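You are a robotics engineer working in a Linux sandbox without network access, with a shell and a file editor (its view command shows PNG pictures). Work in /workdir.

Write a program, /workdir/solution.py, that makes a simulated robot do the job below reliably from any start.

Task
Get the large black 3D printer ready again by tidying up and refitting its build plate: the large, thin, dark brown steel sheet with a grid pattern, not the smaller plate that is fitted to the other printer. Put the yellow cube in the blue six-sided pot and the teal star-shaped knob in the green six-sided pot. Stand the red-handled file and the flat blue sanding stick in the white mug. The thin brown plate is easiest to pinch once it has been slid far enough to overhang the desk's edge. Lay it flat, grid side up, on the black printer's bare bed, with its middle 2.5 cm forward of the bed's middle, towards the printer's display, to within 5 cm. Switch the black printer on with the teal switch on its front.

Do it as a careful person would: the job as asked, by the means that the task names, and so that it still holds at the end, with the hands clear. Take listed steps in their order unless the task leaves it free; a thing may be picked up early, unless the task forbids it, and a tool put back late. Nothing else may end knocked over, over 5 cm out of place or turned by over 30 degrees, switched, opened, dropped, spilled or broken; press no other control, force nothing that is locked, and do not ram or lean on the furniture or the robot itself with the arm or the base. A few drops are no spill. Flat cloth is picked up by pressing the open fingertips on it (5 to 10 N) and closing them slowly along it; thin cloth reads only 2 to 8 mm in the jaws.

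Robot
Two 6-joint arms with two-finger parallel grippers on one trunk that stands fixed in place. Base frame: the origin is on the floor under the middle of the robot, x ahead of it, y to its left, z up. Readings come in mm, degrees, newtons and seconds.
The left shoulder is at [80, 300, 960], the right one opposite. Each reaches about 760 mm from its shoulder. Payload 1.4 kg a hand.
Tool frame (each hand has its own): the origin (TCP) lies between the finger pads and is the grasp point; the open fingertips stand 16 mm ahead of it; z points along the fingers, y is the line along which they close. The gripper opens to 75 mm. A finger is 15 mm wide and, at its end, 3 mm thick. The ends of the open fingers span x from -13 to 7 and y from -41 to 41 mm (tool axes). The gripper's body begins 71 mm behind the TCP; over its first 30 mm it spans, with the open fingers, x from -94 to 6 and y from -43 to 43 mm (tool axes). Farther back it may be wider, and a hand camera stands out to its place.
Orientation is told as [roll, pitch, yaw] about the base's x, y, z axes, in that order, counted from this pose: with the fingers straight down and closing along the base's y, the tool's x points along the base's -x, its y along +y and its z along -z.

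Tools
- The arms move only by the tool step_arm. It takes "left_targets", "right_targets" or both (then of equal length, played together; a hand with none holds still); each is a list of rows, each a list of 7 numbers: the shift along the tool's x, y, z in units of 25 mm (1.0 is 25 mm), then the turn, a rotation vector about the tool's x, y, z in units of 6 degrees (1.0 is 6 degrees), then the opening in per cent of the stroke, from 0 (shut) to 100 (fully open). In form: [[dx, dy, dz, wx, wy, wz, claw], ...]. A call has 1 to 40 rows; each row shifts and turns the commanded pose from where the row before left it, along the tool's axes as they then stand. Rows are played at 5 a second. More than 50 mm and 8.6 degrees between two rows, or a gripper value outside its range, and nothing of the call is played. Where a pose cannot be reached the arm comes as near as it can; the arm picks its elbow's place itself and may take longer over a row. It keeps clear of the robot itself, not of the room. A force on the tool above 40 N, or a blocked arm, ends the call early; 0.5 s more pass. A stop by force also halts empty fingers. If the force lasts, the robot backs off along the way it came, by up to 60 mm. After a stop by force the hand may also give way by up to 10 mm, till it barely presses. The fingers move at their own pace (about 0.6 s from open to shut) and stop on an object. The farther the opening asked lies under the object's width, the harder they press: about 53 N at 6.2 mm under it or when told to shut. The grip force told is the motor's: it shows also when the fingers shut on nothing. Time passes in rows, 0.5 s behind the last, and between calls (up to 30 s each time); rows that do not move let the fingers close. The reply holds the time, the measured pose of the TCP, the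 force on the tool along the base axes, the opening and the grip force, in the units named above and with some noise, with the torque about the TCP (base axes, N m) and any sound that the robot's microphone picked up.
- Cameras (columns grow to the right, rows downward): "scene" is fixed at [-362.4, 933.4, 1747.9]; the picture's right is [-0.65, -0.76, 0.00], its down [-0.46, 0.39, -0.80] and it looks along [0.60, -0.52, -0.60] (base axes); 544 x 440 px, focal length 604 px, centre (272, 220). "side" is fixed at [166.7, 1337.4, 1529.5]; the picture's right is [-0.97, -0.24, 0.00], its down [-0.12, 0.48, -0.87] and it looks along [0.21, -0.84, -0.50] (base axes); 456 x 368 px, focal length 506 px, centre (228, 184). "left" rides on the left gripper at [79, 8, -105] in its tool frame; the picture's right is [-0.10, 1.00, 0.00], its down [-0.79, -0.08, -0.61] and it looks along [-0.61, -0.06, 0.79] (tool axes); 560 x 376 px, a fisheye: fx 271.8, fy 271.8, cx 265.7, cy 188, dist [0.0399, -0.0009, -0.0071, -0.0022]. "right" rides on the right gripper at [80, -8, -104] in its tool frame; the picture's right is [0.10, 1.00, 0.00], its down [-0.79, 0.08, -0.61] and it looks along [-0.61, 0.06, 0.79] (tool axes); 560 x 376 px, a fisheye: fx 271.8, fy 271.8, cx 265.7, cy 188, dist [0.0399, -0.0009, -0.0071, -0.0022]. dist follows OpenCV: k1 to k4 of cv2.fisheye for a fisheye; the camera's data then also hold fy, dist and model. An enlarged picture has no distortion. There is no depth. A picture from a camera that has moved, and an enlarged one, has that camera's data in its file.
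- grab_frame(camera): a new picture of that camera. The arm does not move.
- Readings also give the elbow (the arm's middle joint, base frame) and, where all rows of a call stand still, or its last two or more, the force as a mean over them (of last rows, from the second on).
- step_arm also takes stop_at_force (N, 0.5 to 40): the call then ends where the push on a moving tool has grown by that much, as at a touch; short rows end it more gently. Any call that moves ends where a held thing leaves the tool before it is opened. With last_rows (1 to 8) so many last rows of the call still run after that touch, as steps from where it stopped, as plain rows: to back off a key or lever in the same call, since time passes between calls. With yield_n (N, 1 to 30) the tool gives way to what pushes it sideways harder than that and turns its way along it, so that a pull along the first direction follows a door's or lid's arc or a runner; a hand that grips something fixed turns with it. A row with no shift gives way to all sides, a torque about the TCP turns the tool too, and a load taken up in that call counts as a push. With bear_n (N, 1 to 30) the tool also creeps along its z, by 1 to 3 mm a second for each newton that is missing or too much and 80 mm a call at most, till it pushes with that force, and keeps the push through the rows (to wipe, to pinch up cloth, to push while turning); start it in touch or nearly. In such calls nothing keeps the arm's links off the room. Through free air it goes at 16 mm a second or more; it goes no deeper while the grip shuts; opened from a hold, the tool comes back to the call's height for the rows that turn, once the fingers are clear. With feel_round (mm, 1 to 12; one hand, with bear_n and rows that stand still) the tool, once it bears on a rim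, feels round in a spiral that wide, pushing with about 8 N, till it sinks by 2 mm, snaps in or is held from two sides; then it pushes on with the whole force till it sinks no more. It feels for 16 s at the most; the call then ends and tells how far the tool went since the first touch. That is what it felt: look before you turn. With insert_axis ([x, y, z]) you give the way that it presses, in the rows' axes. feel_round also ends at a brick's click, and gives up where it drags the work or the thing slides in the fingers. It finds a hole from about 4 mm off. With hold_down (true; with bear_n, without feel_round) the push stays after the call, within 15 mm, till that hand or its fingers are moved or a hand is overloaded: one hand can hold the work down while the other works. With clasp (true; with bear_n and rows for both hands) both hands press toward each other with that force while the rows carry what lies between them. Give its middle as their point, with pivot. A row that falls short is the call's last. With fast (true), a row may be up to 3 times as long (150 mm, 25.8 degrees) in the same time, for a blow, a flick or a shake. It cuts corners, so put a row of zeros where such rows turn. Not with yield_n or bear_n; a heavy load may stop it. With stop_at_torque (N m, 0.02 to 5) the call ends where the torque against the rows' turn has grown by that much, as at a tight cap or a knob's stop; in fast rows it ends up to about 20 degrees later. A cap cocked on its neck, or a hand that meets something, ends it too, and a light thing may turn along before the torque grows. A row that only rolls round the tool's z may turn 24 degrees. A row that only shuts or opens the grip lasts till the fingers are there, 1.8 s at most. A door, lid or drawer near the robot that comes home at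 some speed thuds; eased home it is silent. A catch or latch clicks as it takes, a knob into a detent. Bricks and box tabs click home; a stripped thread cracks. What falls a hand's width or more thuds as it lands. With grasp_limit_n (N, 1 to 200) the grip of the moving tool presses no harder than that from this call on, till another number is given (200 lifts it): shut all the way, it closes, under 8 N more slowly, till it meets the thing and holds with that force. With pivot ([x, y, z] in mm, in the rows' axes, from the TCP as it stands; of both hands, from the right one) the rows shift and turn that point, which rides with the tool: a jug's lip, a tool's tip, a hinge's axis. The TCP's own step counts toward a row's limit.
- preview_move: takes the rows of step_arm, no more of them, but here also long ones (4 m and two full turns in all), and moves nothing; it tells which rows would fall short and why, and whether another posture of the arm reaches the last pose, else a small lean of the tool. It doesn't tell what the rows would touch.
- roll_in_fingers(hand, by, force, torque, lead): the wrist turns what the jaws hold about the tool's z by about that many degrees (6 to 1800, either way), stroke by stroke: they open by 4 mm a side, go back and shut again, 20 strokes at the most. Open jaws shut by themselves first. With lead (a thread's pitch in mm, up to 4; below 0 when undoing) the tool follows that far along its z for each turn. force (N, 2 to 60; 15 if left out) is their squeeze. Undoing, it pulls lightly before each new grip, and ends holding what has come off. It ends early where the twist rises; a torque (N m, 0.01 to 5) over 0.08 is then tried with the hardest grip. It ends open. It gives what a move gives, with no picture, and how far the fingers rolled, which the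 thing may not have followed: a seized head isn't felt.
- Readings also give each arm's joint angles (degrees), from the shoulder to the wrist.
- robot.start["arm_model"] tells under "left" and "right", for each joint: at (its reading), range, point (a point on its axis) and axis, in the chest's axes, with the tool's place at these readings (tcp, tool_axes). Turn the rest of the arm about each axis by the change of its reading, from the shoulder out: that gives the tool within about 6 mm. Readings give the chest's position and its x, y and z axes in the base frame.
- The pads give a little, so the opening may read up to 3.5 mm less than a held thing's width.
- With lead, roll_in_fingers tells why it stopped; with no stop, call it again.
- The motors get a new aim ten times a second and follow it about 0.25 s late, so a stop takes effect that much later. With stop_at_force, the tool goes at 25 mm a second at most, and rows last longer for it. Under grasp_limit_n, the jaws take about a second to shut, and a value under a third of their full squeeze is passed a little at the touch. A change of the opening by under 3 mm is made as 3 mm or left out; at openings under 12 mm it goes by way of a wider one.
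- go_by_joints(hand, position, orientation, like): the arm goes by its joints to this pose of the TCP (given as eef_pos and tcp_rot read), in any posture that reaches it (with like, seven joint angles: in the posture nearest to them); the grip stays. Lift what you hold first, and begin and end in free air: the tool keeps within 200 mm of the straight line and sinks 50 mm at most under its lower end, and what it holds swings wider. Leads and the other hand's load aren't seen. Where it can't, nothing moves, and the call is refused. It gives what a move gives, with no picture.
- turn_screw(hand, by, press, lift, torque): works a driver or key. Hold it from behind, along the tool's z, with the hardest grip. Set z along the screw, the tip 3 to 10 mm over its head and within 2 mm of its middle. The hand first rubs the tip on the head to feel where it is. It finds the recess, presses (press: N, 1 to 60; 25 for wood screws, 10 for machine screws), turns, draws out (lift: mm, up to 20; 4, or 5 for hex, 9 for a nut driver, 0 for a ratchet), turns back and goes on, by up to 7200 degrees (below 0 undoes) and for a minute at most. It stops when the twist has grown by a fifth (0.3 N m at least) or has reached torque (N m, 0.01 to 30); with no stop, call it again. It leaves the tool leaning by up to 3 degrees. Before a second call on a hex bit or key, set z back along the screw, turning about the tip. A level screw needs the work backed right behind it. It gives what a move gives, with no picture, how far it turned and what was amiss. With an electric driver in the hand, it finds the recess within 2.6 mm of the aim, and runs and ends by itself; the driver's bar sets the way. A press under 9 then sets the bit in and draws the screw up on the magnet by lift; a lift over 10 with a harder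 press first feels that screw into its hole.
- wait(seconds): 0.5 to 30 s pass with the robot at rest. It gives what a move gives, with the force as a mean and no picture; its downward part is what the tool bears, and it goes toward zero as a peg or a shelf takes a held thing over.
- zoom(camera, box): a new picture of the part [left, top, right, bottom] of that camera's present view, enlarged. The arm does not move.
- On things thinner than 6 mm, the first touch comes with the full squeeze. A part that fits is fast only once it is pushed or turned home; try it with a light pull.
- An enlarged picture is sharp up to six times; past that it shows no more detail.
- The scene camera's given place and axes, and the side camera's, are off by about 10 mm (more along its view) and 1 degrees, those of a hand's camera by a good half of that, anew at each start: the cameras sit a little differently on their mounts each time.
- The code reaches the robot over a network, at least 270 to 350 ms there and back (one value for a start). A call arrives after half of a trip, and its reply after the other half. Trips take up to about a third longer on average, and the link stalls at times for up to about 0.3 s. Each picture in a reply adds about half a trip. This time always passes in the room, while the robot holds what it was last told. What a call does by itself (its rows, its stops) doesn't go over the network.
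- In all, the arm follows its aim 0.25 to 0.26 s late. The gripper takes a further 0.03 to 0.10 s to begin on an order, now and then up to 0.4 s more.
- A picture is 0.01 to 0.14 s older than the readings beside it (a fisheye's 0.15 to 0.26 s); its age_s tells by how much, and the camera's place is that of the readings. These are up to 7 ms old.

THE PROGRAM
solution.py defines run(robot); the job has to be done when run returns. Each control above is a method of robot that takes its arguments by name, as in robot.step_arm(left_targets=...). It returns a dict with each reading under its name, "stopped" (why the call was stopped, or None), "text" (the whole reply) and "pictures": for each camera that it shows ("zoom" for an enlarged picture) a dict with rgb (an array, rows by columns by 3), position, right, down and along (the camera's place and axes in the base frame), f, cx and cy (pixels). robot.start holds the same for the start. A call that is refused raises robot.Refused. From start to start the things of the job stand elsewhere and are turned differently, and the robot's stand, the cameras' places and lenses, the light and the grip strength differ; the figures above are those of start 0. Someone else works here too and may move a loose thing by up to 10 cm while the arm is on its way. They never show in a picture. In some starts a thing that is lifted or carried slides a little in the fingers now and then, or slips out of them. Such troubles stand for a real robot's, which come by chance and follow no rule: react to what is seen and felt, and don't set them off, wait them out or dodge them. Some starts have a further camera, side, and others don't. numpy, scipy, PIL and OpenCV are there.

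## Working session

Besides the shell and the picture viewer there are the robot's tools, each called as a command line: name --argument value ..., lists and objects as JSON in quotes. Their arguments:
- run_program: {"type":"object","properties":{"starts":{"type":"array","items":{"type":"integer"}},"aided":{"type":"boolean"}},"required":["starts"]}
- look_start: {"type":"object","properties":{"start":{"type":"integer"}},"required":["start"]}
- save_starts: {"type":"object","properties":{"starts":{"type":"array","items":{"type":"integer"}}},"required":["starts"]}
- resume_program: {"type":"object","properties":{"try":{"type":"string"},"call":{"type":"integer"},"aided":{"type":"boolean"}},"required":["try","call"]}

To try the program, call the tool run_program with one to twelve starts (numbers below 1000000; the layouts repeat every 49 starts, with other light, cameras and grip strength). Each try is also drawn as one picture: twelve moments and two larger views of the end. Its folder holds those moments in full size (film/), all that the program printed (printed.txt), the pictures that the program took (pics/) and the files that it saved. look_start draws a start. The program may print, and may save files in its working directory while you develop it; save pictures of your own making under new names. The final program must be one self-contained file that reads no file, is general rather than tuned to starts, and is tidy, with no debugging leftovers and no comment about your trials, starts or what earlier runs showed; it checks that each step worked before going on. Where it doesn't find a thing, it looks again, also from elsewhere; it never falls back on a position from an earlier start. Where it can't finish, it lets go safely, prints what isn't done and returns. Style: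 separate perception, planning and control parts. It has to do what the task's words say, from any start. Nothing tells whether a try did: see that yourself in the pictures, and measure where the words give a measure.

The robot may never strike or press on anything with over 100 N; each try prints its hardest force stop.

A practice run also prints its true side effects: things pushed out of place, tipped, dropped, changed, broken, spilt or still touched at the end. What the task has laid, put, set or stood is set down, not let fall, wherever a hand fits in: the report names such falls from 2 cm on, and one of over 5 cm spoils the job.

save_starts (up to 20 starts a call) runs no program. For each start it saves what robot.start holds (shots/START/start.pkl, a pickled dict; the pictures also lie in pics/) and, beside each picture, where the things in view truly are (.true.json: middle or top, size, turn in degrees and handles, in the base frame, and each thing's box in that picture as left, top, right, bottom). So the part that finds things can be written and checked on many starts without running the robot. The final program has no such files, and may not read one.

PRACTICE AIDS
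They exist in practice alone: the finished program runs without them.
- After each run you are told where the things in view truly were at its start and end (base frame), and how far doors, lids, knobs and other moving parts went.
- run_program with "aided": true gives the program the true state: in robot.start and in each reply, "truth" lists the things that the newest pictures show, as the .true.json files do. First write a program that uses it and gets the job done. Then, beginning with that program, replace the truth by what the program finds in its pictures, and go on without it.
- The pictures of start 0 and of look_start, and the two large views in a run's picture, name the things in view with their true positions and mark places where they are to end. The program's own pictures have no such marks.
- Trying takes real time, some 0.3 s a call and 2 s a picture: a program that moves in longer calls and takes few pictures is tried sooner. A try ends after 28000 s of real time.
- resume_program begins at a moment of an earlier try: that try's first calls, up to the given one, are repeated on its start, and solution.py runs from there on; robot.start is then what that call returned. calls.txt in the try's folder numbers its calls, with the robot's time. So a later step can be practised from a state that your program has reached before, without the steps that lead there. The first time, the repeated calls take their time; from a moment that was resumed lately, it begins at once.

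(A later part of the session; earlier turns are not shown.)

```bash
cd /workdir; cat src/00_geometry.py src/10_shapes.py src/20_camera.py
```

```text
"""Tidy a 3D printer's build plate, lay it on the printer's bed and switch the printer on.

Units are millimetres and degrees; poses are 4 x 4 matrices in the robot's base frame.
Parts: geometry and known shapes, perception, planning, control, and the job itself.
"""
import itertools
import math
from dataclasses import dataclass, replace

import cv2
import numpy as np
from scipy.ndimage import binary_fill_holes, map_coordinates


class Trouble(Exception):
    """A step did not go as planned."""


# ======================================================================================
# Geometry
# ======================================================================================

UP = np.array([0.0, 0.0, 1.0])
FINGERS_DOWN = np.diag([-1.0, 1.0, -1.0])


def rot(x=0.0, y=0.0, z=0.0):
    """Rotation matrix of a rotation vector."""
    return cv2.Rodrigues(np.radians([x, y, z], dtype=float))[0]


def rotvec(matrix):
    return np.degrees(cv2.Rodrigues(np.ascontiguousarray(matrix[:3, :3]))[0].ravel())


def pose(position=(0.0, 0.0, 0.0), rotation=None):
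    result = np.eye(4)
    result[:3, 3] = position
    if rotation is not None:
        result[:3, :3] = rotation
    return result


def inverse(frame):
    back = frame[:3, :3].T
    return pose(-back @ frame[:3, 3], back)


def apply(frame, points):
    return np.asarray(points, float) @ frame[:3, :3].T + frame[:3, 3]


def shifted(frame, by):
    return pose(frame[:3, 3] + by, frame[:3, :3])


def nudge(six):
    """Small pose from three shifts and a rotation vector."""
    return pose(six[:3], rot(*six[3:]))


def difference(start, end):
    """The six numbers that nudge start onto end, in start's axes."""
    step = inverse(start) @ end
    return np.r_[step[:3, 3], rotvec(step)]


def gap(start, end):
    """Distance between two poses, with a degree counted as five millimetres."""
    step = difference(start, end)
    return max(np.linalg.norm(step[:3]), 5 * np.linalg.norm(step[3:]))


def apart(first, second):
    """Level distance between two poses."""
    return float(np.linalg.norm(first[:2, 3] - second[:2, 3]))


def between(start, end, part):
    turn = rotvec(start[:3, :3].T @ end[:3, :3])
    return pose(start[:3, 3] + part * (end[:3, 3] - start[:3, 3]), start[:3, :3] @ rot(*(part * turn)))


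def hand_axes(yaw, pitch=0.0, lean=0.0):
    """Fingers pitched away from the camera's side and leant along the closing line."""
    return rot(z=yaw) @ rot(x=lean) @ rot(y=-pitch) @ FINGERS_DOWN


def heading(vector):
    return math.degrees(math.atan2(vector[1], vector[0]))


def level(frame, height):
    """The frame put upright at a height, with its place and heading kept."""
    return pose((*frame[:2, 3], height), rot(z=heading(frame[:2, 0])))


def wrap(angle, period=360.0):
    return (angle + period / 2) % period - period / 2


def box_points(xs, ys, zs):
    return np.array(list(itertools.product(xs, ys, zs)), float)


def ring(radius, height, sides):
    angles = np.arange(sides) * 2 * np.pi / sides
    return np.c_[radius * np.cos(angles), radius * np.sin(angles), np.full(sides, float(height))]


class Kinematics:
    """One arm. Joints: azimuth, shoulder, elbow, wrist pitch, wrist bend and roll."""

    SHOULDER_OUT, UPPER_ARM, FOREARM, ELBOW_KINK = 20.0, 264.0, 252.3, 13.7
    WRIST_LINK, HAND_LENGTH, TCP_OFFSET = 74.0, 166.2, 44.2
    LOW = np.array([-140.0, -88.0, 24.0, -88.0, -88.0, -118.0])
    HIGH = np.array([140.0, 118.0, 175.0, 88.0, 88.0, 118.0])

    def __init__(self, root):
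        self.root = np.asarray(root, float)

    def chain(self, joints):
        """Tool pose; elbow, wrist and hand joints; the axis of the wrist's bend."""
        azimuth, shoulder, elbow, pitch, bend, roll = np.radians(joints)
        out = np.array([math.cos(azimuth), math.sin(azimuth), 0.0])
        across = np.array([-out[1], out[0], 0.0])

        def along(angle):
            return math.sin(angle) * out + math.cos(angle) * UP

        link = shoulder + elbow + pitch
        at_elbow = self.root + self.SHOULDER_OUT * out + self.UPPER_ARM * along(shoulder)
        at_wrist = at_elbow + self.FOREARM * along(shoulder + elbow - math.radians(self.ELBOW_KINK))
        at_hand = at_wrist + self.WRIST_LINK * along(link)
        z = math.cos(bend) * along(link) + math.sin(bend) * across
        x0 = along(link + math.pi / 2)
        y0 = math.cos(bend) * across - math.sin(bend) * along(link)
        x = math.cos(roll) * x0 + math.sin(roll) * y0
        y = math.cos(roll) * y0 - math.sin(roll) * x0
        tool = pose(at_hand + self.HAND_LENGTH * z + self.TCP_OFFSET * x, np.array([x, y, z]).T)
        return tool, (at_elbow, at_wrist, at_hand), x0

    def forward(self, joints):
        return self.chain(joints)[0]

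    def solve(self, tool):
        """Joints for a tool pose; the arm is stretched towards one that is too far away."""
        x, y, z = tool[:3, :3].T
        hand = tool[:3, 3] - self.TCP_OFFSET * x - self.HAND_LENGTH * z - self.root
        azimuth = math.atan2(hand[1], hand[0])
        cos, sin = math.cos(azimuth), math.sin(azimuth)
        bend = math.asin(max(-1.0, min(1.0, z[1] * cos - z[0] * sin)))
        link = math.atan2(z[0] * cos + z[1] * sin, z[2]) % (2 * math.pi)
        out = math.hypot(hand[0], hand[1]) - self.SHOULDER_OUT - self.WRIST_LINK * math.sin(link)
        up = hand[2] - self.WRIST_LINK * math.cos(link)
        span, a, b = math.hypot(out, up), self.UPPER_ARM, self.FOREARM
        fold = math.acos(max(-1.0, min(1.0, (span * span - a * a - b * b) / (2 * a * b))))
        shoulder = math.atan2(out, up) - math.atan2(b * math.sin(fold), a + b * math.cos(fold))
        elbow = fold + math.radians(self.ELBOW_KINK)
        x0 = np.array([cos * math.cos(link), sin * math.cos(link), -math.sin(link)])
        roll = math.atan2(-(y @ x0), x @ x0)
        return np.degrees([azimuth, shoulder, elbow, link - shoulder - elbow, bend, roll])

    def margin(self, joints):
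        """Degrees left to the joints' ends; the elbow's end is taken short of the stretched arm."""
        return min((joints - self.LOW).min(), (self.HIGH - joints).min())

    def stretch(self, joints):
        """How sharply the elbow answers a change of reach: 1 when it is square, more as it straightens."""
        return 1 / math.sin(math.radians(np.clip(joints[2] - self.ELBOW_KINK, 10.0, 90.0)))

    def gravity_torques(self, joints):
        """Rough torque of the arm's own weight on the three pitch joints, in N m."""
        azimuth = math.radians(joints[0])
        out = np.array([math.cos(azimuth), math.sin(azimuth), 0.0])
        tool, (elbow, wrist, hand), _ = self.chain(joints)
        e, w, h, t = ((p - self.root) @ out - self.SHOULDER_OUT for p in (elbow, wrist, hand, tool[:3, 3]))
        masses = np.array([1.3, 1.0, 0.85, 0.7])
        places = np.array([e / 2, (e + w) / 2, h, (h + t) / 2])
        return 9.8e-3 * np.array([masses @ places, masses[1:] @ (places[1:] - e), masses[2:] @ (places[2:] - w)])


# ======================================================================================
# Known shapes
# ======================================================================================

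DESK = 740.0              # The world's frame is put where the desk top is seen, at this height.
PLATE_TOP = DESK + 1.0
SHEET_DEPTH, SHEET_WIDTH = 250.0, 300.0
TAB_DEPTH, TAB_WIDTH, TAB_HEIGHT = 25.0, 80.0, 12.0
TAB_X = -(SHEET_DEPTH + TAB_DEPTH) / 2   # The plate's origin is under the middle of its sheet.
FULL_OPENING, TIP = 75.0, 16.0

FINGER_Z = np.array([-53.0, -41.0, -30.0, -25.0, -20.0, -15.0, -10.0, -5.0, 0.0, 5.0, 10.0, 13.0])
FINGER_THICKNESS = np.array([23.7, 19.0, 14.4, 12.5, 10.3, 8.2, 6.6, 5.7, 4.8, 3.8, 2.8, 2.4])
FINGER_FACE = 6.3


def gripper_parts(opening):
    """Convex pieces of the gripper that its own camera sees, in the tool's frame."""
    half = opening / 2
    slices = ((16.0, -4.0, 2.0), (10.0, -15.0, 2.8), (-10.0, -27.0, 6.6), (-30.0, -39.0, 14.4),
              (-53.0, -55.0, 23.7), (-72.0, -70.0, 21.0))
    parts = [box_points((-94.0, 8.0), (-46.0, 46.0), (-100.0, -64.0))]
    for side in (-1, 1):
        rims = [box_points((back, FINGER_FACE), (side * half, side * (half + thick)), (z,)) for z, back, thick in slices]
        parts += [np.r_[a, b] for a, b in zip(rims, rims[1:])]
    return parts


def finger_edges(opening):
    """Points along the outer front and back edges of both fingers."""
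    z = np.linspace(-53.0, TIP, 24)
    thick, back = np.interp(z, FINGER_Z, FINGER_THICKNESS), np.interp(z, (-53, -30, -10, 10, TIP), (-55, -39, -27, -15, -4))
    return np.concatenate([np.c_[x, side * (opening / 2 + share * thick), z]
                           for side in (-1, 1) for x, share in ((np.full(24, FINGER_FACE), 1.0), (back, 0.4))])


def finger_outline(opening):
    """Points on the fingers' outer edges and tips, and the direction in which each edge runs."""
    z = np.linspace(-50.0, 12.0, 32)
    thick = np.interp(z, FINGER_Z, FINGER_THICKNESS)
    points, runs = [], []
    for side in (-1, 1):
        points.append(np.c_[np.full(32, FINGER_FACE), side * (opening / 2 + thick), z])
        runs.append(-side * np.c_[np.zeros(32), side * np.gradient(thick, z), np.ones(32)])
        points.append(np.tile([6.0, side * (opening / 2 + 0.7), 15.3], (4, 1)))
        runs.append(np.tile([0.0, 1.0, 0.0], (4, 1)))
    return np.concatenate(points), np.concatenate(runs)


def plate_outline():
    """Points round the sheet, bar the tab, and the direction in which each edge runs."""
    x, y = SHEET_DEPTH / 2, SHEET_WIDTH / 2
    corners = np.array([[-x, -y, 0.7], [-x, y, 0.7], [x, y, 0.7], [x, -y, 0.7]])
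    points, runs = [], []
    for start, end in zip(corners, np.roll(corners, -1, axis=0)):
        points.append(start + np.linspace(0.03, 0.97, 40)[:, None] * (end - start))
        runs.append(np.tile((end - start) / np.linalg.norm(end - start), (40, 1)))
    points, runs = np.concatenate(points), np.concatenate(runs)
    free = (points[:, 0] > 1 - x) | (np.abs(points[:, 1]) > TAB_WIDTH / 2 + 15)
    return points[free], runs[free]


def drum(radius, low, high, sides=16):
    return np.r_[ring(radius, low, sides), ring(radius, high, sides)]


def knob_parts():
    """Five lobes and the hub."""
    angles = np.radians(np.arange(-36, 37, 9))
    rim = (17.5 + 3 * np.cos(5 * angles))[:, None] * np.c_[np.cos(angles), np.sin(angles)]
    lobe = np.array([(x, y, z) for x, y in (*rim, (0, 0)) for z in (0, 12)])
    return [lobe @ rot(z=turn) for turn in range(0, 360, 72)] + [drum(7.5, 12, 24)]


def file_handle():
    """An oval bar with blunted ends."""
    stations = ((-34.0, 0.69), (-31.8, 1.0), (31.8, 1.0), (34.0, 0.69))
    return np.array([(x, 6.7 * size * y, 6 + 6 * size * z) for x, size in stations for y, z, _ in ring(1, 0, 12)])


@dataclass(frozen=True, eq=False)
class Kind:
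    """What a thing looks like. Its frame lies in its foot; a rod runs along x."""

    name: str
    colour: tuple           # First and last hue and least saturation; empty for a pale thing.
    parts: list             # Convex pieces that have this colour.
    period: float           # The turn after which it looks the same; 0 if its heading is of no concern.
    height: float = 0.0
    radius: float = 0.0     # Round the span below, which together make its footprint.
    span: tuple = (0.0, 0.0)
    width: float = 0.0      # Between the jaws.
    face: tuple = ()        # Pieces whose outline is fitted, if not all the parts.
    weights: tuple = ()     # A mix of red, green and blue that rises at that outline, if its tint doesn't do.

    def __eq__(self, other):
        """A thing is the same whichever way up it lies."""
        return isinstance(other, Kind) and self.name == other.name

    def __hash__(self):
        return hash(self.name)

    @property
    def middle(self):
        return np.concatenate(self.parts).mean(axis=0)

    @property
    def is_rod(self):
        return self.period == 180

    @property
    def balls(self):
        """Balls that enclose it, as rows of x, y, z and radius."""
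        radius = self.radius if self.is_rod else self.height / 2 + 3
        return np.array([[x, 0.0, self.height / 2, radius] for x in np.unique(np.linspace(*self.span, 6))])


POT_PARTS, POT_MOUTH, FLOOR = [np.r_[ring(27.0, 0.0, 6), ring(36.0, 56.0, 6)]], 28.5, 4.5
CUBE = Kind("yellow cube", (31, 60, 0.5), [box_points((-12.5, 12.5), (-12.5, 12.5), (0, 25))], 90,
            height=25.0, radius=16.0, width=25.0,
            face=(box_points((-12.3, 12.3), (-12.3, 12.3), (25,)),), weights=(0, -1, 0))
KNOB = Kind("teal knob", (160, 203, 0.36), knob_parts(), 72, height=24.0, radius=20.0, width=15.0, weights=(1, -1, 0))
STICK = Kind("sanding stick", (212, 245, 0.38), [box_points((-70, 70), (-9, 9), (0.5, 6.7))], 180,
             height=7.0, radius=9.0, span=(-70.0, 70.0), width=18.0)
FILE = Kind("file", (345, 6, 0.5), [file_handle()], 180,
            height=12.0, radius=7.0, span=(-35.0, 125.0), width=14.0, weights=(-1, 2, -1))
BLUE_POT = Kind("blue pot", (212, 335, 0.22), POT_PARTS, 60, height=56.0, radius=36.0)
GREEN_POT = Kind("green pot", (33, 158, 0.2), POT_PARTS, 60, height=56.0, radius=36.0)
MUG = Kind("white mug", (), [np.r_[ring(34.5, 0.0, 24), drum(39.3, 5.0, 95.0, 24)]], 0,
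           height=95.0, radius=39.0, weights=(0.65, 0, -1.3))
MUG_HANDLE_REACH, MUG_HANDLE_TOP = 78.0, 85.0
LEANING = pose((-29.0, 0.0, FLOOR), rot(y=-57))   # In the mug's frame, with x up along a rod that rests on the rim.
HOLDERS = {CUBE: BLUE_POT, KNOB: GREEN_POT, FILE: MUG, STICK: MUG}
TUMBLED = (replace(KNOB, parts=[apply(pose((8.7, 0, 21.5), rot(y=-134)), part) for part in KNOB.parts],
                   period=360, height=36.0, width=39.0),
           replace(STICK, parts=[box_points((-70, 70), (-3.2, 3.2), (0, 17))], height=17.0, width=4.5))

# The printer's frame lies on the desk under its switch when that is off; x runs towards its back.
PANEL = pose((0.0, 0.0, 54.0), rot(y=-64.5))      # At the switch, with z out of the panel and x up along it.
SWITCH_TRAVEL, SWITCH_WIDTH, SWITCH_HEIGHT = 14.0, 8.0, 12.0
PRINTER = Kind("black printer", (), [apply(PANEL, box_points((-14, 26), (-152.5, -68.5), (-SWITCH_HEIGHT / 2,)))], 0,
               weights=(0, -1, 0))                # It is known by its pale display.
DESK_EDGE, PRINTER_SIDE, UPRIGHTS_FRONT = -100.0, 48.0, 237.0
BED_FRONT, BED_Y, BED_HEIGHT, SHEET_GOAL_X = 160.0, -132.0, 145.0, 260.0
PRINTER_PANEL = ((-7, 40), (-312, PRINTER_SIDE), (0, 90))
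PRINTER_BED = ((BED_FRONT, 415), (-287, 23), (0, BED_HEIGHT))
PRINTER_BOXES = (((30, 425), (-312, PRINTER_SIDE), (0, 98)), ((70, 425), (-225, -40), (0, 115)),
                 ((UPRIGHTS_FRONT, 285), (67, 116), (0, 600)), ((UPRIGHTS_FRONT, 285), (-380, -331), (0, 600)),
                 ((195, 285), (-400, 135), (425, 600)), ((165, 240), (-305, -220), (395, 500)),
                 ((-40, 180), (-620, -420), (0, 220)), ((400, 600), (130, 365), (0, 240)),
                 ((520, 700), (-800, 1500), (0, 900)))    # Base, rails, frame and head; the spool, drawers and wall.
# ======================================================================================
# Perception: pictures and self-calibration
# ======================================================================================


def jacobian(function, at, step=0.01):
    here = function(at)
    return here, np.array([(function(at + change) - here) / step for change in step * np.eye(len(at))]).T


def robust_fit(residuals, start, prior, scale, rounds=3):
    """Least squares that discounts outliers, drawn to zero by the prior's information."""
    values = np.array(start, float)
    for _ in range(rounds):
        errors, slopes = jacobian(residuals, values)
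        weights = 1 / (scale ** 2 + errors ** 2)
        information = slopes.T @ (weights[:, None] * slopes)
        values -= np.linalg.solve(information + prior, slopes.T @ (weights * errors) + prior @ values)
    return values, information


class Lens:
    """A hand camera's fisheye; pixel centres have whole coordinates."""

    def __init__(self, picture):
        self.focal, self.bend = picture["f"], np.array(picture["dist"])
        self.centre = np.array([picture["cx"], picture["cy"]]) - 0.5
        self.shape = picture["rgb"].shape[:2]
        offsets = np.dstack(np.meshgrid(np.arange(self.shape[1]), np.arange(self.shape[0]))) - self.centre
        radius = np.linalg.norm(offsets, axis=-1) + 1e-9
        angles = np.linspace(0.0, 1.4, 500)
        angle = np.interp(radius, self.radius(angles), angles)
        self.rays = np.dstack([offsets * (np.sin(angle) / radius)[..., None], np.cos(angle)])
        self.lit = angle < 1.03

    def radius(self, angle):
        capped = np.minimum(angle, 1.4) ** 2
        return self.focal * angle * np.polyval([*self.bend[::-1], 1.0], capped)

    def project(self, points):
        aside = np.hypot(points[..., 0], points[..., 1]) + 1e-9
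        scale = self.radius(np.arctan2(aside, points[..., 2])) / aside
        return points[..., :2] * scale[..., None] + self.centre

    def paint(self, parts):
        """Mask of convex parts that are given in the camera's frame."""
        mask = np.zeros(self.shape, np.uint8)
        for part in parts:
            middles = (part[:, None] + part[None, ::max(1, len(part) // 8)]).reshape(-1, 3) / 2
            hull = cv2.convexHull(np.round(16 * self.project(np.r_[part, middles])).astype(np.int32))
            cv2.fillConvexPoly(mask, hull, 1, shift=4)
        return mask > 0


def grown(mask, pixels):
    disc = cv2.getStructuringElement(cv2.MORPH_ELLIPSE, (2 * pixels + 1, 2 * pixels + 1))
    return cv2.dilate(mask.astype(np.uint8), disc) > 0


def sample(image, pixels, outside=0.0):
    return map_coordinates(image, [pixels[..., 1], pixels[..., 0]], order=1, cval=outside, output=np.float32)


class View:
    """A hand camera's picture, with its estimated pose and the pixels that the gripper leaves free."""

    def __init__(self, side, lens, rgb, joints, opening):
        self.side, self.lens, self.joints, self.opening = side, lens, joints, opening
        self.rgb = cv2.GaussianBlur(rgb.astype(np.float32), (0, 0), 0.7)
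        self.warmth = self.rgb[..., 0] - self.rgb[..., 2]
        self.hue, self.saturation, self.value = cv2.split(cv2.cvtColor(self.rgb, cv2.COLOR_RGB2HSV))
        warm = self.coloured(4, 26, 0.33) & (self.warmth > 28)
        self.light, self.wood_warmth, wood_saturation = (
            float(np.median(image[warm])) if warm.sum() > 500 else usual
            for image, usual in ((self.value, 130.0), (self.warmth, 80.0), (self.saturation, 0.6)))
        self.grey = self.saturation < max(0.36, wood_saturation - 0.21)
        self.wood, self.pale = warm & ~self.grey, self.grey & (self.value > 0.45 * self.light)
        self.pose = self.mount = self.free = None
        self.saw_plate = False

    def place(self, camera, mount):
        self.pose, self.mount = camera, mount
        gripper = self.lens.paint([apply(inverse(mount), part) for part in gripper_parts(self.opening)])
        self.free = self.lens.lit & ~grown(gripper, 3)

    def hide(self, parts):
        self.free = self.free & ~grown(self.paint(parts), 4)

    def coloured(self, first_hue, last_hue, saturation, value=18):
        return (((self.hue - first_hue) % 360 <= (last_hue - first_hue) % 360)
                & (self.saturation > saturation) & (self.value > value))

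    def project(self, points):
        return self.lens.project(apply(inverse(self.pose), points))

    def paint(self, parts):
        back = inverse(self.pose)
        return self.lens.paint([apply(back, part) for part in parts])

    def shows(self, points):
        """The share of the points that lie in the free part of the picture."""
        return float(np.mean(sample(self.free, self.project(points))))

    def hit(self, rays, height):
        """Where rays, given in the camera's frame, meet a level plane."""
        rays = rays @ self.pose[:3, :3].T
        reach = (height - self.pose[2, 3]) / np.minimum(rays[..., 2], -0.01)
        return self.pose[:3, 3] + rays * reach[..., None]


@dataclass
class Fit:
    """Result of fitting an outline: six numbers, their information, and which points showed and fitted."""

    change: np.ndarray
    information: np.ndarray
    shown: np.ndarray
    good: np.ndarray

    @property
    def share(self):
        return self.good.sum() / max(1, self.shown.sum())


def fit_outline(lens, image, free, outline, camera_at, spread, reaches, least_rise=18.0):
    """Lay an outline on the image's rises; camera_at turns the fit's numbers into the camera's pose."""
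    points, runs = outline
    prior, change = np.linalg.inv(spread), np.zeros(6)

    def pixels(six, of):
        return lens.project(apply(inverse(camera_at(six)), of))

    for reach in reaches:
        places = pixels(change, points)
        along = pixels(change, points + 0.5 * runs) - places
        outward = np.c_[along[:, 1], -along[:, 0]] / (np.linalg.norm(along, axis=1)[:, None] + 1e-9)
        steps = np.arange(-reach - 1.5, reach + 1.6, 0.5)
        line = places[:, None] + steps[None, :, None] * outward[:, None]
        values = np.where(sample(free, line) > 0.99, sample(image, line), np.nan)
        rise = np.nan_to_num(values[:, 4:] - values[:, :-4])
        top = np.argmax(rise[:, 1:-1], axis=1) + 1
        before, peak, after = (rise[np.arange(len(top)), top + k] for k in (-1, 0, 1))
        offsets = steps[top + 2] + 0.25 * np.clip((before - after) / (before - 2 * peak + after - 1e-6), -2, 2)
        edges = places + offsets[:, None] * outward
        found, shown = (peak > least_rise) & (before > 0) & (after > 0), sample(free, places) > 0.99
        if found.sum() < 12:
            return Fit(change, np.zeros((6, 6)), shown, np.zeros_like(found))

        def misses(six):
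            return np.sum((pixels(six, points) - edges) * outward, axis=1)

        change, information = robust_fit(lambda six: misses(six)[found], change, prior, max(0.5, reach / 7))
    return Fit(change, information, shown, found & shown & (np.abs(misses(change)) < 0.9))


def sides_found(outline, fit):
    return int(np.sum(np.unique(outline[1][fit.good], axis=0, return_counts=True)[1] >= 8))


class Calibration:
    """Kalman filter for both arms' errors and the plate's pose, fed by the plate's and fingers' outlines.

    An arm's numbers: joint offsets (6), camera mount (6), sag (3), shift (3) and tilt (2) of its root.
    The shift is counted at the tool in the rest posture, where the readings are off by little but a turn.
    """

    ARM_MEAN = np.r_[0.0, -0.6, np.zeros(10), 0.06, 0.06, 0.25, 0.0, 0.0, 1.7, 0.0, -0.6]
    ARM_SPREAD = np.r_[0.7, 1.2, 1.2, 2.8, 1.8, 2.8, [5.0] * 3, [0.7] * 3, 0.05, 0.08, 0.3, 5.0, 5.0, 7.0, 0.6, 0.6]
    VIEW_NOISE = np.diag(np.r_[[1.0] * 3, [0.18] * 3] ** 2)
    SLOTS = {"left": slice(0, 20), "right": slice(20, 40)}
    PLATE = slice(40, 43)
    REST = np.array([0.0, 27.0, 93.0, 60.0, 0.0, 0.0])

    def __init__(self, kinematics, mounts):
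        self.kinematics, self.mounts = kinematics, mounts
        self.state = np.r_[self.ARM_MEAN, self.ARM_MEAN, np.zeros(3)]
        self.spread = np.diag(np.r_[self.ARM_SPREAD, self.ARM_SPREAD, np.ones(3)] ** 2)
        self.levers = jacobian(lambda joints: kinematics["left"].forward(joints)[:3, 3], self.REST)[1]

    def _root(self, side, errors):
        root = self.kinematics[side].root
        return pose(root + errors[15:18] - self.levers @ errors[:6], rot(*errors[18:20])) @ pose(-root)

    def _offsets(self, side, errors, joints):
        return errors[:6] + np.r_[0.0, errors[12:15] * self.kinematics[side].gravity_torques(joints), 0.0, 0.0]

    def tool(self, side, joints, state=None):
        """True pose of the tool at these joint readings."""
        errors = (self.state if state is None else state)[self.SLOTS[side]]
        return self._root(side, errors) @ self.kinematics[side].forward(joints + self._offsets(side, errors, joints))

    def joints(self, side, tool):
        """Joint readings for a true pose, and the room left to the arm's limits there."""
        errors, arm = self.state[self.SLOTS[side]], self.kinematics[side]
        true = arm.solve(inverse(self._root(side, errors)) @ tool)
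        joints = true - self._offsets(side, errors, true)
        return joints, min(arm.margin(joints), arm.margin(arm.solve(tool)) + 4)

    def mount(self, side, state=None):
        return self.mounts[side] @ nudge((self.state if state is None else state)[self.SLOTS[side]][6:12])

    def camera(self, side, joints, state=None):
        return self.tool(side, joints, state) @ self.mount(side, state)

    def plate(self, state=None):
        x, y, yaw = (self.state if state is None else state)[self.PLATE]
        return pose((x, y, DESK), rot(z=yaw))

    def put_plate(self, frame, shift=25.0, turn=6.0):
        """Forget what was known of the plate, and take it to lie about here."""
        self.state[self.PLATE] = *frame[:2, 3], heading(frame[:2, 0])
        self.spread[self.PLATE, :] = self.spread[:, self.PLATE] = 0.0
        self.spread[self.PLATE, self.PLATE] = np.diag([shift ** 2, shift ** 2, turn ** 2])

    def expect(self, predict, noise):
        """A pose that depends on the state, and the covariance of a nudge on it."""
        frame = predict(self.state)
        _, slopes = jacobian(lambda state: difference(frame, predict(state)), self.state)
        return frame, slopes @ self.spread @ slopes.T + noise

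    def learn(self, predict, noise, measured, information):
        state, noise = self.state, noise + np.linalg.inv(information + 1e-7 * np.eye(6))
        for _ in range(2):
            miss, slopes = jacobian(lambda trial: difference(measured, predict(trial)), state)
            gain = self.spread @ slopes.T @ np.linalg.inv(slopes @ self.spread @ slopes.T + noise)
            state = self.state + gain @ (slopes @ (state - self.state) - miss)
        keep = np.eye(len(state)) - gain @ slopes
        self.state, self.spread = state, keep @ self.spread @ keep.T + gain @ noise @ gain.T

    def use_fingers(self, views):
        """Find the camera's place on the hand from views of the open fingers against the desk."""
        side, lens, noise = views[0].side, views[0].lens, np.diag(np.r_[[0.5] * 3, [0.1] * 3] ** 2)
        warmest = np.max([view.warmth for view in views], axis=0)

        def predict(state):
            return self.mount(side, state)

        mount, spread = self.expect(predict, noise)
        fit = fit_outline(lens, warmest, lens.lit, finger_outline(views[0].opening),
                          lambda six: mount @ nudge(six), spread, (26, 14, 8, 4, 2))
        if fit.share > 0.55:
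            self.learn(predict, noise, mount @ nudge(fit.change), fit.information)
        return fit.share > 0.55

    def use_plate(self, view):
        """Refine everything by the plate's outline, if the view shows it where it should be."""
        def predict(state):
            return inverse(self.plate(state)) @ self.camera(view.side, view.joints, state)

        camera, spread = self.expect(predict, self.VIEW_NOISE)
        doubt = math.sqrt(np.trace(spread[:3, :3]) + 16 * np.trace(spread[3:, 3:]))
        reaches = [reach for reach in (26, 15, 8) if reach < 2.2 * doubt] + [5, 3, 2]
        outline = plate_outline()
        fit = fit_outline(view.lens, view.warmth, view.free, outline, lambda six: camera @ nudge(six), spread, reaches,
                          least_rise=min(18.0, 0.25 * view.wood_warmth))
        view.saw_plate = (fit.good.sum() >= 30 and fit.share > 0.5 and sides_found(outline, fit) >= 2 + (doubt > 45)
                          and fit.change @ np.linalg.solve(spread, fit.change) < 45)
        if view.saw_plate:
            fitted = camera @ nudge(fit.change)
            self.learn(predict, self.VIEW_NOISE, fitted, fit.information)
            view.place(self.plate() @ fitted, self.mount(view.side))
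        return view.saw_plate

    def place(self, view):
        view.place(self.camera(view.side, view.joints), self.mount(view.side))
```

```bash
cd /workdir; cat src/40_planning.py src/45_plans.py
```

```text
# ======================================================================================
# Planning
# ======================================================================================


def block(frame, xs, ys, zs, radius=0.0):
    """An upright obstacle: a box in a level frame, its sides pushed out by the radius."""
    middle = apply(frame, (np.mean(xs), np.mean(ys), np.mean(zs)))
    return np.r_[middle, frame[:2, 0], np.ptp(xs) / 2, np.ptp(ys) / 2, np.ptp(zs) / 2, radius]


def post(at, radius, top):
    return block(pose((at[0], at[1], 0.0)), (0, 0), (0, 0), (DESK - 50, top), radius)


ROBOT_BODY = [block(pose(), (-90, 172), (-445, 445), (825, 895)), post((-40, 0), 45, 2000),
              post((60, 300), 60, 1010), post((60, -300), 60, 1010)]
HAND_BALLS = np.array([*([x, y, -87, 17] for x in (-78, -44, -10) for y in (-33, 0, 33)),
                       [-44, 0, -118, 33], [-44, 0, -145, 33], [82, 0, -107, 23], [35, 0, -120, 11]], float)
FINGERTIP_BALLS = 10      # So many of the fingers' balls, the first ones, stand for their tips.


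def finger_balls(opening):
    half = opening / 2
    edges = ((2, 1, 13, 4), (-12, 1, 7, 4), (2, 2, 0, 5), (-22, 2, -8, 5), (1, 4, -15, 6),
             (-1, 7, -30, 9), (-33, 4, -28, 7), (-40, 6, -40, 9), (-5, 11, -52, 14), (-45, 9, -52, 13), (-57, 9, -66, 13))
    return np.array([[x, side * (half + y), z, radius] for x, y, z, radius in edges for side in (-1, 1)], float)


def distances(balls, blocks):
    """For each ball, its distance from the nearest obstacle."""
    blocks = np.asarray(blocks)
    x, y, z = np.moveaxis(balls[:, None, :3] - blocks[:, :3], -1, 0)
    cos, sin = blocks[:, 3:5].T
    outside = np.maximum(np.abs([x * cos + y * sin, y * cos - x * sin]) - blocks[:, 5:7].T[:, None], 0.0)
    aside, above = np.hypot(*outside) - blocks[:, 8], np.abs(z) - blocks[:, 7]
    apart = np.where((aside > 0) & (above > 0), np.hypot(aside, above), np.maximum(aside, above))
    return apart.min(axis=1) - balls[:, 3]


class Planner:
    """Chooses poses and paths of one arm that are in reach and clear of the obstacles."""

    def __init__(self, calibration, side, blocks, opening=FULL_OPENING, load=()):
        self.calibration, self.side, self.kinematics = calibration, side, calibration.kinematics[side]
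        self.things, self.blocks = list(blocks), ROBOT_BODY + list(blocks)
        self.balls = np.r_[np.reshape(load, (-1, 4)), finger_balls(opening), HAND_BALLS]
        self.foremost = len(load) + FINGERTIP_BALLS

    def holding(self, opening, load=()):
        return Planner(self.calibration, self.side, self.things, opening, load)

    def azimuth(self, point):
        return heading(point[:2] - self.kinematics.root[:2])

    def clearance(self, joints, touching=False):
        """Free millimetres round the hand and forearm; touching lets fingers and load come close to things."""
        tool = self.calibration.tool(self.side, joints)
        read, (elbow, wrist, hand), axis = self.kinematics.chain(joints)
        links = apply(tool @ inverse(read), [(elbow + wrist) / 2, wrist, hand, hand - 62 * axis])
        balls = np.r_[carried(self.balls, tool), np.c_[links, (42, 46, 40, 40)]]
        heights = balls[:, 2] - balls[:, 3] - DESK
        room = distances(balls, self.blocks)
        if touching:
            heights[:-len(HAND_BALLS) - len(links)] = np.inf
            room[:self.foremost] += 8.0
        return min(room.min(), heights.min())

    def penalty(self, poses, touching):
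        total = 0.0
        for tool in poses:
            joints, margin = self.calibration.joints(self.side, tool)
            room = self.clearance(joints, touching) if margin >= 3 else -1.0
            if room < 4:
                return math.inf
            strain = 10 * max(0.0, self.kinematics.stretch(joints) - 2.0)
            total = max(total, 1.5 * max(0.0, 9 - margin) + strain + max(0.0, 18 - room))
        return total

    def best(self, options, touching=False, accept=None):
        """The cheapest feasible of options, each a cost and a list of poses; None if there is none."""
        least, chosen = math.inf, None
        for cost, poses in sorted(options, key=lambda option: option[0]):
            if cost >= least:
                break
            cost += self.penalty(poses, touching)
            if cost < least and (accept is None or accept(poses)):
                least, chosen = cost, poses
        return chosen

    def line(self, start, end):
        """Joint waypoints along the straight way between two poses."""
        parts = max(1, math.ceil(gap(start, end) / 15))
        return [self.calibration.joints(self.side, between(start, end, part / parts))[0] for part in range(1, parts + 1)]

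    def route(self, start, end):
        """Joint waypoints from one posture to another, raised as far as it takes to stay clear."""
        def raised(joints, by):
            return np.clip(joints + by * np.array([0, -1, 0, 0.5, 0, 0]), Kinematics.LOW + 3, Kinematics.HIGH - 3)

        ends = [self.clearance(joints) for joints in (start, end)]
        most, chosen = -math.inf, None
        for first, second in sorted(itertools.product((0, 5, 11, 20, 32), repeat=2), key=sum):
            corners = [start, raised(start, first), raised(end, second), end]
            path = np.concatenate([np.linspace(a, b, 2 + int(np.abs(b - a).max() / 3))[1:]
                                   for a, b in zip(corners, corners[1:])])
            spare = min(self.clearance(joints) - min(25.0, *(room - 1 + np.abs(joints - at).max()
                                                             for room, at in zip(ends, (start, end))))
                        for joints in path)
            if spare > most:
                most, chosen = spare, path
            if spare >= 0:
                break
        return chosen if most > -18 else None

    def viewpoint(self, target, distance, pitch=5.0, turn=0.0, angle=18.0, asides=(0.0,)):
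        """A pose that shows the target from a distance, this angle away from the fingers' direction."""
        target = np.asarray(target, float)
        seen = self.calibration.mount(self.side)[:3, 3]
        options = []
        for tilt, swing, scale, aside in itertools.product((0, 8, -8, 16, 25, 35, 45), (0, 15, -15, 35, -35),
                                                           (1, 0.85, 1.2), asides):
            axes = hand_axes(self.azimuth(target) + turn + swing, pitch + tilt)
            ray = rot(y=-angle) @ rot(x=aside) @ UP
            options.append((abs(tilt) + 0.4 * abs(swing) + 60 * abs(scale - 1),
                            [pose(target - axes @ (seen + scale * distance * ray), axes)]))
        chosen = self.best(options)
        return chosen and chosen[0]


def touching_with(point, axes, at):
    """The pose with these axes whose point, given in the tool's frame, lies at a place."""
    return pose(at - axes @ np.asarray(point, float), axes)


def backed(tool, by):
    return tool @ pose((0.0, 0.0, -by))


def carried(balls, frame):
    return np.c_[apply(frame, balls[:, :3]), balls[:, 3]]
RODS_IN_MUG = object()


def obstacles(scene, without=()):
    """Blocks for all that is known to stand on the desk; a guard over what has not been seen yet."""
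    blocks = []
    for kind, frame in scene.frames.items():
        if kind in without or kind in scene.stowed:
            continue
        if kind is PRINTER:
            boxes = (PRINTER_PANEL, PRINTER_BED, *PRINTER_BOXES)
            blocks += [block(frame, *box) for box in boxes if box not in without]
        else:
            blocks.append(block(frame, kind.span, (0, 0), (-50, kind.height), kind.radius))
    if MUG in scene.frames:
        blocks.append(post(scene.frames[MUG][:3, 3], MUG_HANDLE_REACH, DESK + MUG_HANDLE_TOP))
    if scene.stowed & {FILE, STICK}:
        mug = pose(scene.frames[MUG][:3, 3], rot(z=scene.lean or 0))
        if RODS_IN_MUG not in without:
            blocks.append(post(mug[:3, 3], 62.0, DESK + 155))
        elif scene.lean is not None:
            blocks.append(block(mug, (42, 56), (0, 0), (0, 143), 6.0))
    if not {BLUE_POT, GREEN_POT, MUG} <= set(scene.frames) and scene.surveying:
        blocks.append(block(pose(), (200, 950), (-900, 900), (DESK, DESK + 100)))
    if PRINTER not in scene.frames:
        blocks.append(block(pose(), (545, 950), (-900, 20), (DESK, DESK + 600)))
    return blocks


def spread_for(kind):
    """The jaws' opening on the way to a thing."""
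    return max(36.0, kind.width + 22.0)


def plan_pinch(planner, kind, frame):
    """Poses before and at a shallow pinch of a small thing; the upright knob is taken by its hub."""
    azimuth = planner.azimuth(frame[:3, 3])
    if kind is KNOB:
        yaws, pad, height = azimuth + np.array([0, 25, -25, 50, -50, 90, -90]), (-1, 0, 11), 21.0
    else:
        yaws, pad, height = heading(frame[:2, 0]) + np.arange(0, 360, min(kind.period, 180)), (-3, 0, 10), 19.0
    options = []
    for yaw, pitch in itertools.product(yaws, (20, 10, 30, 0, 42, 55)):
        grasp = touching_with(pad, hand_axes(yaw, pitch), apply(frame, (0, 0, height)))
        options.append((0.15 * abs(wrap(yaw - azimuth)) + 0.6 * abs(pitch - 20), [backed(grasp, 55), grasp]))
    return planner.best(options, touching=True)


def opening_in_pot(kind):
    return kind.width + 5.0


def plan_drop(planner, kind, pot, held):
    """Poses above a pot, and as deep in it as the fingers can open without touching its rim."""
    azimuth, floor = planner.azimuth(pot[:3, 3]), apply(pot, (0, 0, FLOOR))
    pitch_for_level = math.degrees(math.atan2(-held[0, 2], -held[2, 2]))
    options = []
    for swing, pitch, extra in itertools.product((0, 20, -20, 45, -45, 80, -80), range(-1, 72, 8), (0, 10)):
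        down = touching_with(apply(held, kind.middle), hand_axes(azimuth + swing, pitch), floor + kind.middle[2] * UP)
        edges = apply(down, finger_edges(opening_in_pot(kind))) - pot[:3, 3]
        over_rim = edges[np.hypot(*edges[:, :2].T) > POT_MOUTH - 2.5, 2].min()
        fall = max(10.0, HOLDERS[kind].height + 4 - over_rim) + extra
        if fall < 42:
            drop = shifted(down, fall * UP)
            options.append((0.1 * abs(swing) + 0.8 * fall + 0.3 * abs(pitch - pitch_for_level),
                            [shifted(drop, (76 - fall) * UP), drop]))
    return planner.best(options)


def rod_grasps(planner, kind, holds, pitches):
    """Costs and poses before and at grasps of a rod; a hold is a frame, a place along its x and a cost."""
    for (way, x, cost), pitch, lean in itertools.product(holds, pitches, (0, 10, -10, 20, -20)):
        yaw = heading(-way[:2, 0])
        lowest = (-4, 0, TIP) if pitch <= 0 else (FINGER_FACE, 0, TIP)
        height = (1.5 if kind is FILE else -0.5) + 0.2 * abs(lean)
        grasp = touching_with(lowest, hand_axes(yaw, pitch, lean), apply(way, (x, 0, height)))
        effort = 0.5 * abs(pitch - pitches[0]) + 2 * abs(lean) + 0.05 * abs(wrap(yaw - planner.azimuth(way[:3, 3])))
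        yield cost + effort, [backed(grasp, 60), grasp]


def plan_rod_grasp(planner, kind, frame, can_stand):
    """A grasp near one end of a rod that lets it be stood up; else any grasp, to lay it out anew."""
    ways = (frame, frame @ pose(rotation=rot(z=180)))
    if kind is FILE:
        ends, places = [(frame, x, cost) for x, cost in ((0, 0), (12, 4), (-14, 4), (24, 9))], (0, 22, -22)
    else:
        ends, places = [(way, x, cost) for way in ways for x, cost in ((-52, 0), (-38, 6))], (0, 28, -28, 55, -55)
    anywhere = [(way, x, 0.1 * abs(x)) for way in ways for x in places]
    return (planner.best(rod_grasps(planner, kind, ends, (-18, -26, -9, 0, 10, 20)), touching=True,
                         accept=lambda poses: can_stand(in_hand(kind, poses[1], frame)))
            or planner.best(rod_grasps(planner, kind, anywhere, (10, 0, -15, 22, 35, 48)), touching=True))


def in_hand(kind, tool, frame):
    """A thing's frame in the tool's once the jaws have centred it; the stick's x is towards the camera's side."""
    held = inverse(tool) @ frame
    middle, axes = apply(held, (0, 0, kind.height / 2)) * (1, 0, 1), held[:3, :3]
    if kind.is_rod:
        along = held[:3, 0] * (1, 0, 1) * (np.sign(held[0, 0]) if kind == STICK else 1.0)
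        along, across = along / np.linalg.norm(along), (0.0, -np.sign(along[0]), 0.0)
        axes = np.array([along, across, np.cross(along, across)]).T
    return pose(middle, axes) @ pose((0, 0, -kind.height / 2))


def plan_laying_out(planner, kind, held, plate):
    """Poses above and at a free place on the plate, where a held rod will be easy to take again."""
    options = []
    for x, y, turn in itertools.product((10, -40, 60), (0, 60, -60), range(-180, 180, 30)):
        place = apply(plate, (x, y, PLATE_TOP - DESK + 1))
        frame = pose(place, rot(z=planner.azimuth(place) + 180 + turn))
        if distances(carried(kind.balls, frame), planner.blocks).min() > 20:
            put = frame @ inverse(held)
            options.append((0.1 * (abs(x - 10) + abs(y)) + 0.2 * abs(abs(turn) - 30), [shifted(put, 50 * UP), put]))
    return planner.best(options, touching=True)


def plan_standing(planner, kind, mug, held, lean):
    """Poses that stand a held rod in the mug: before it, high and low over it, on its floor, and drawn back.

    The first rod is slanted to one side; the next goes in beside the one that leans there already.
    """
    azimuth, depth = planner.azimuth(mug[:3, 3]), MUG.height - FLOOR
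    foot, upright = apply(held, (kind.span[1], 0, kind.height / 2)), 90 - math.degrees(math.atan2(held[2, 0], held[0, 0]))
    places = ([(np.zeros(3), slant) for slant in (13, -13, 0)] if lean is None
              else [(rot(z=lean + turn)[:, 0], 0) for turn in (90, -90)])
    options = []
    for swing, tilt, (side, slant) in itertools.product((0, 15, -15, 32, -32, 50, -50), (0, -8, 8, -16, 16, 24), places):
        axes, ahead = hand_axes(azimuth + swing, upright + tilt, slant), rot(z=azimuth + swing)[:, 0]
        up = axes @ held[:3, 0] / (axes @ held[:3, 0])[2]
        cost = 0.15 * abs(swing) + 0.8 * abs(tilt) + (12 if lean is None and not slant else 0) + 3 * side @ ahead
        if lean is not None:
            ends = 18 * side + np.outer((-depth / 2, depth / 2), up - UP)
            room = min(27 - np.linalg.norm(ends, axis=1).max(), (ends @ side).min() - 10)
            cost += 3 + 3 * max(0.0, 6 - room) if room > 0 else math.inf
        middle = mug[:3, 3] + (FLOOR + depth / 2) * UP + 18 * side
        over, stood = (touching_with(foot, axes, middle + rise * up) for rise in (depth / 2 + 18, 2 - depth / 2))
        high = shifted(over, (8 if lean is None else 42) * UP)
        options.append((cost, [shifted(high, -65 * ahead), high, over, stood, shifted(backed(stood, 60), 30 * UP)]))
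    return planner.best(options, touching=True)


def tab_grips(yaws=(90, -90)):
    """Costs and tool poses, in the plate's frame, for pinching its tab from above."""
    for yaw, pitch in itertools.product(yaws, (0, 12, -12, 24, -22, 35)):
        lowest = (-4, 0, TIP) if pitch < 0 else (FINGER_FACE, 0, TIP) if pitch else (0, 0, TIP)
        yield 0.3 * abs(pitch), touching_with(lowest, hand_axes(yaw, pitch), np.array([TAB_X, 0.0, -2.0]))


def at_tab(printer, x, y, height, lean=0.0):
    """The plate's pose when its tab is at this place in the printer's frame, its far edge raised by the lean."""
    return printer @ pose((x, y, height), rot(y=-lean)) @ pose((-TAB_X, 0, 0))


def level_on_bed(printer, plate):
    """Where a plate comes to lie that is let down on the bed from this pose."""
    return printer @ level(inverse(printer) @ plate, BED_HEIGHT)


def plan_slide(planner, plate, goal):
    """Poses above and on the tab, and on and above it once the plate has been slid to the goal."""
    options = [(cost, [shifted(plate @ grip, 55 * UP), plate @ grip, between(plate, goal, 0.5) @ grip, goal @ grip,
                       shifted(goal @ grip, 55 * UP)]) for cost, grip in tab_grips()]
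    return planner.best(options, touching=True)


def plan_carry(planner, plate, printer):
    """Poses above and on the tab, then up, across, in and down on to the bed, and off the tab again.

    Where the arm is too short to lay it level, the plate goes in with its far edge raised, and may end
    short of its goal, but with its middle well over the bed.
    """
    start = apply(inverse(printer) @ plate, (TAB_X, 0, 0))
    front, high = UPRIGHTS_FRONT - 35 - SHEET_DEPTH / 2 + TAB_X, BED_HEIGHT + 22
    lifted = at_tab(printer, min(start[0], front), start[1], high, 3.0)
    way = [between(shifted(plate, 25 * UP), lifted, part) for part in (0.0, 0.5, 1.0)]
    way += [at_tab(printer, front, y, high, 3.0) for y in ((start[1] + BED_Y) / 2, BED_Y)]
    options = []
    for (cost, grip), short, lean in itertools.product(tab_grips(), (0, 12, 25, 38, 50), (2, 5, 8, 11)):
        x = SHEET_GOAL_X + TAB_X - short
        resting = BED_HEIGHT - (BED_FRONT - x) * math.tan(math.radians(lean))
        last = [at_tab(printer, x, BED_Y, resting + rise, lean) for rise in (20.0, -3.0)]
        off = [at_tab(printer, x - back, BED_Y, BED_HEIGHT + rise, lean) for back, rise in ((9, 16), (24, 42))]
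        options.append((cost + 0.5 * short + 2.5 * lean,
                        [shifted(plate @ grip, 55 * UP), *(frame @ grip for frame in (plate, *way, *last, *off))]))
    return planner.best(options, touching=True)


def plan_handover(left, right, plate, printer):
    """The left hand's slide to a place where the plate overhangs the desk's edge and the right can take it."""
    now = apply(inverse(printer) @ plate, (TAB_X, 0, 0))
    nearest = PRINTER_SIDE + SHEET_WIDTH / 2 + 22
    for overhang, further in itertools.product((20, 45, 0), (0, 30, 70, -10)):
        goal = at_tab(printer, DESK_EDGE - overhang, min(nearest + further, max(now[1], nearest - 15)), 0.0)
        goal[2, 3] = DESK
        slide = plan_slide(left, plate, goal)
        if slide and plan_carry(right, goal, printer):
            return slide
    return None


def plan_push(planner, plate, printer):
    """Poses that push the plate home on the bed, with a finger against each half of its tab."""
    goal = at_tab(printer, SHEET_GOAL_X + TAB_X, apply(inverse(printer) @ plate, (TAB_X, 0, 0))[1], BED_HEIGHT)
    options = []
    for pitch in (38, 45, 31):
        press = touching_with((-19, 0, 3), hand_axes(0, pitch), np.array([TAB_X - TAB_DEPTH / 2, 0.0, TAB_HEIGHT / 2]))
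        before, after = (frame @ shifted(press, (-22, 0, 0)) for frame in (plate, goal))
        options.append((abs(pitch - 38), [shifted(before, 45 * UP), before, goal @ press, after, shifted(after, 45 * UP)]))
    return planner.best(options, touching=True)


def plan_switch(planner, printer, beyond, deeper):
    """Poses of the shut fingers off the panel, beside the switch, past its on position, and off again."""
    options = []
    start, end = SWITCH_WIDTH / 2 + 11, SWITCH_WIDTH / 2 + 3 - SWITCH_TRAVEL
    places = ((12, start, 24), *((-1, y, -2 - deeper) for y in (start, end - beyond, end + 4)), (12, end + 4, 24))
    for pitch, swing in itertools.product((42, 50, 34, 26, 18), (0, 12, -12, 25, -25)):
        axes = hand_axes(heading(printer[:2, 0]) + swing, pitch)
        options.append((0.6 * abs(pitch - 42) + abs(swing),
                        [touching_with((-5, 0, TIP), axes, apply(printer @ PANEL, place)) for place in places]))
    return planner.best(options, touching=True)
```

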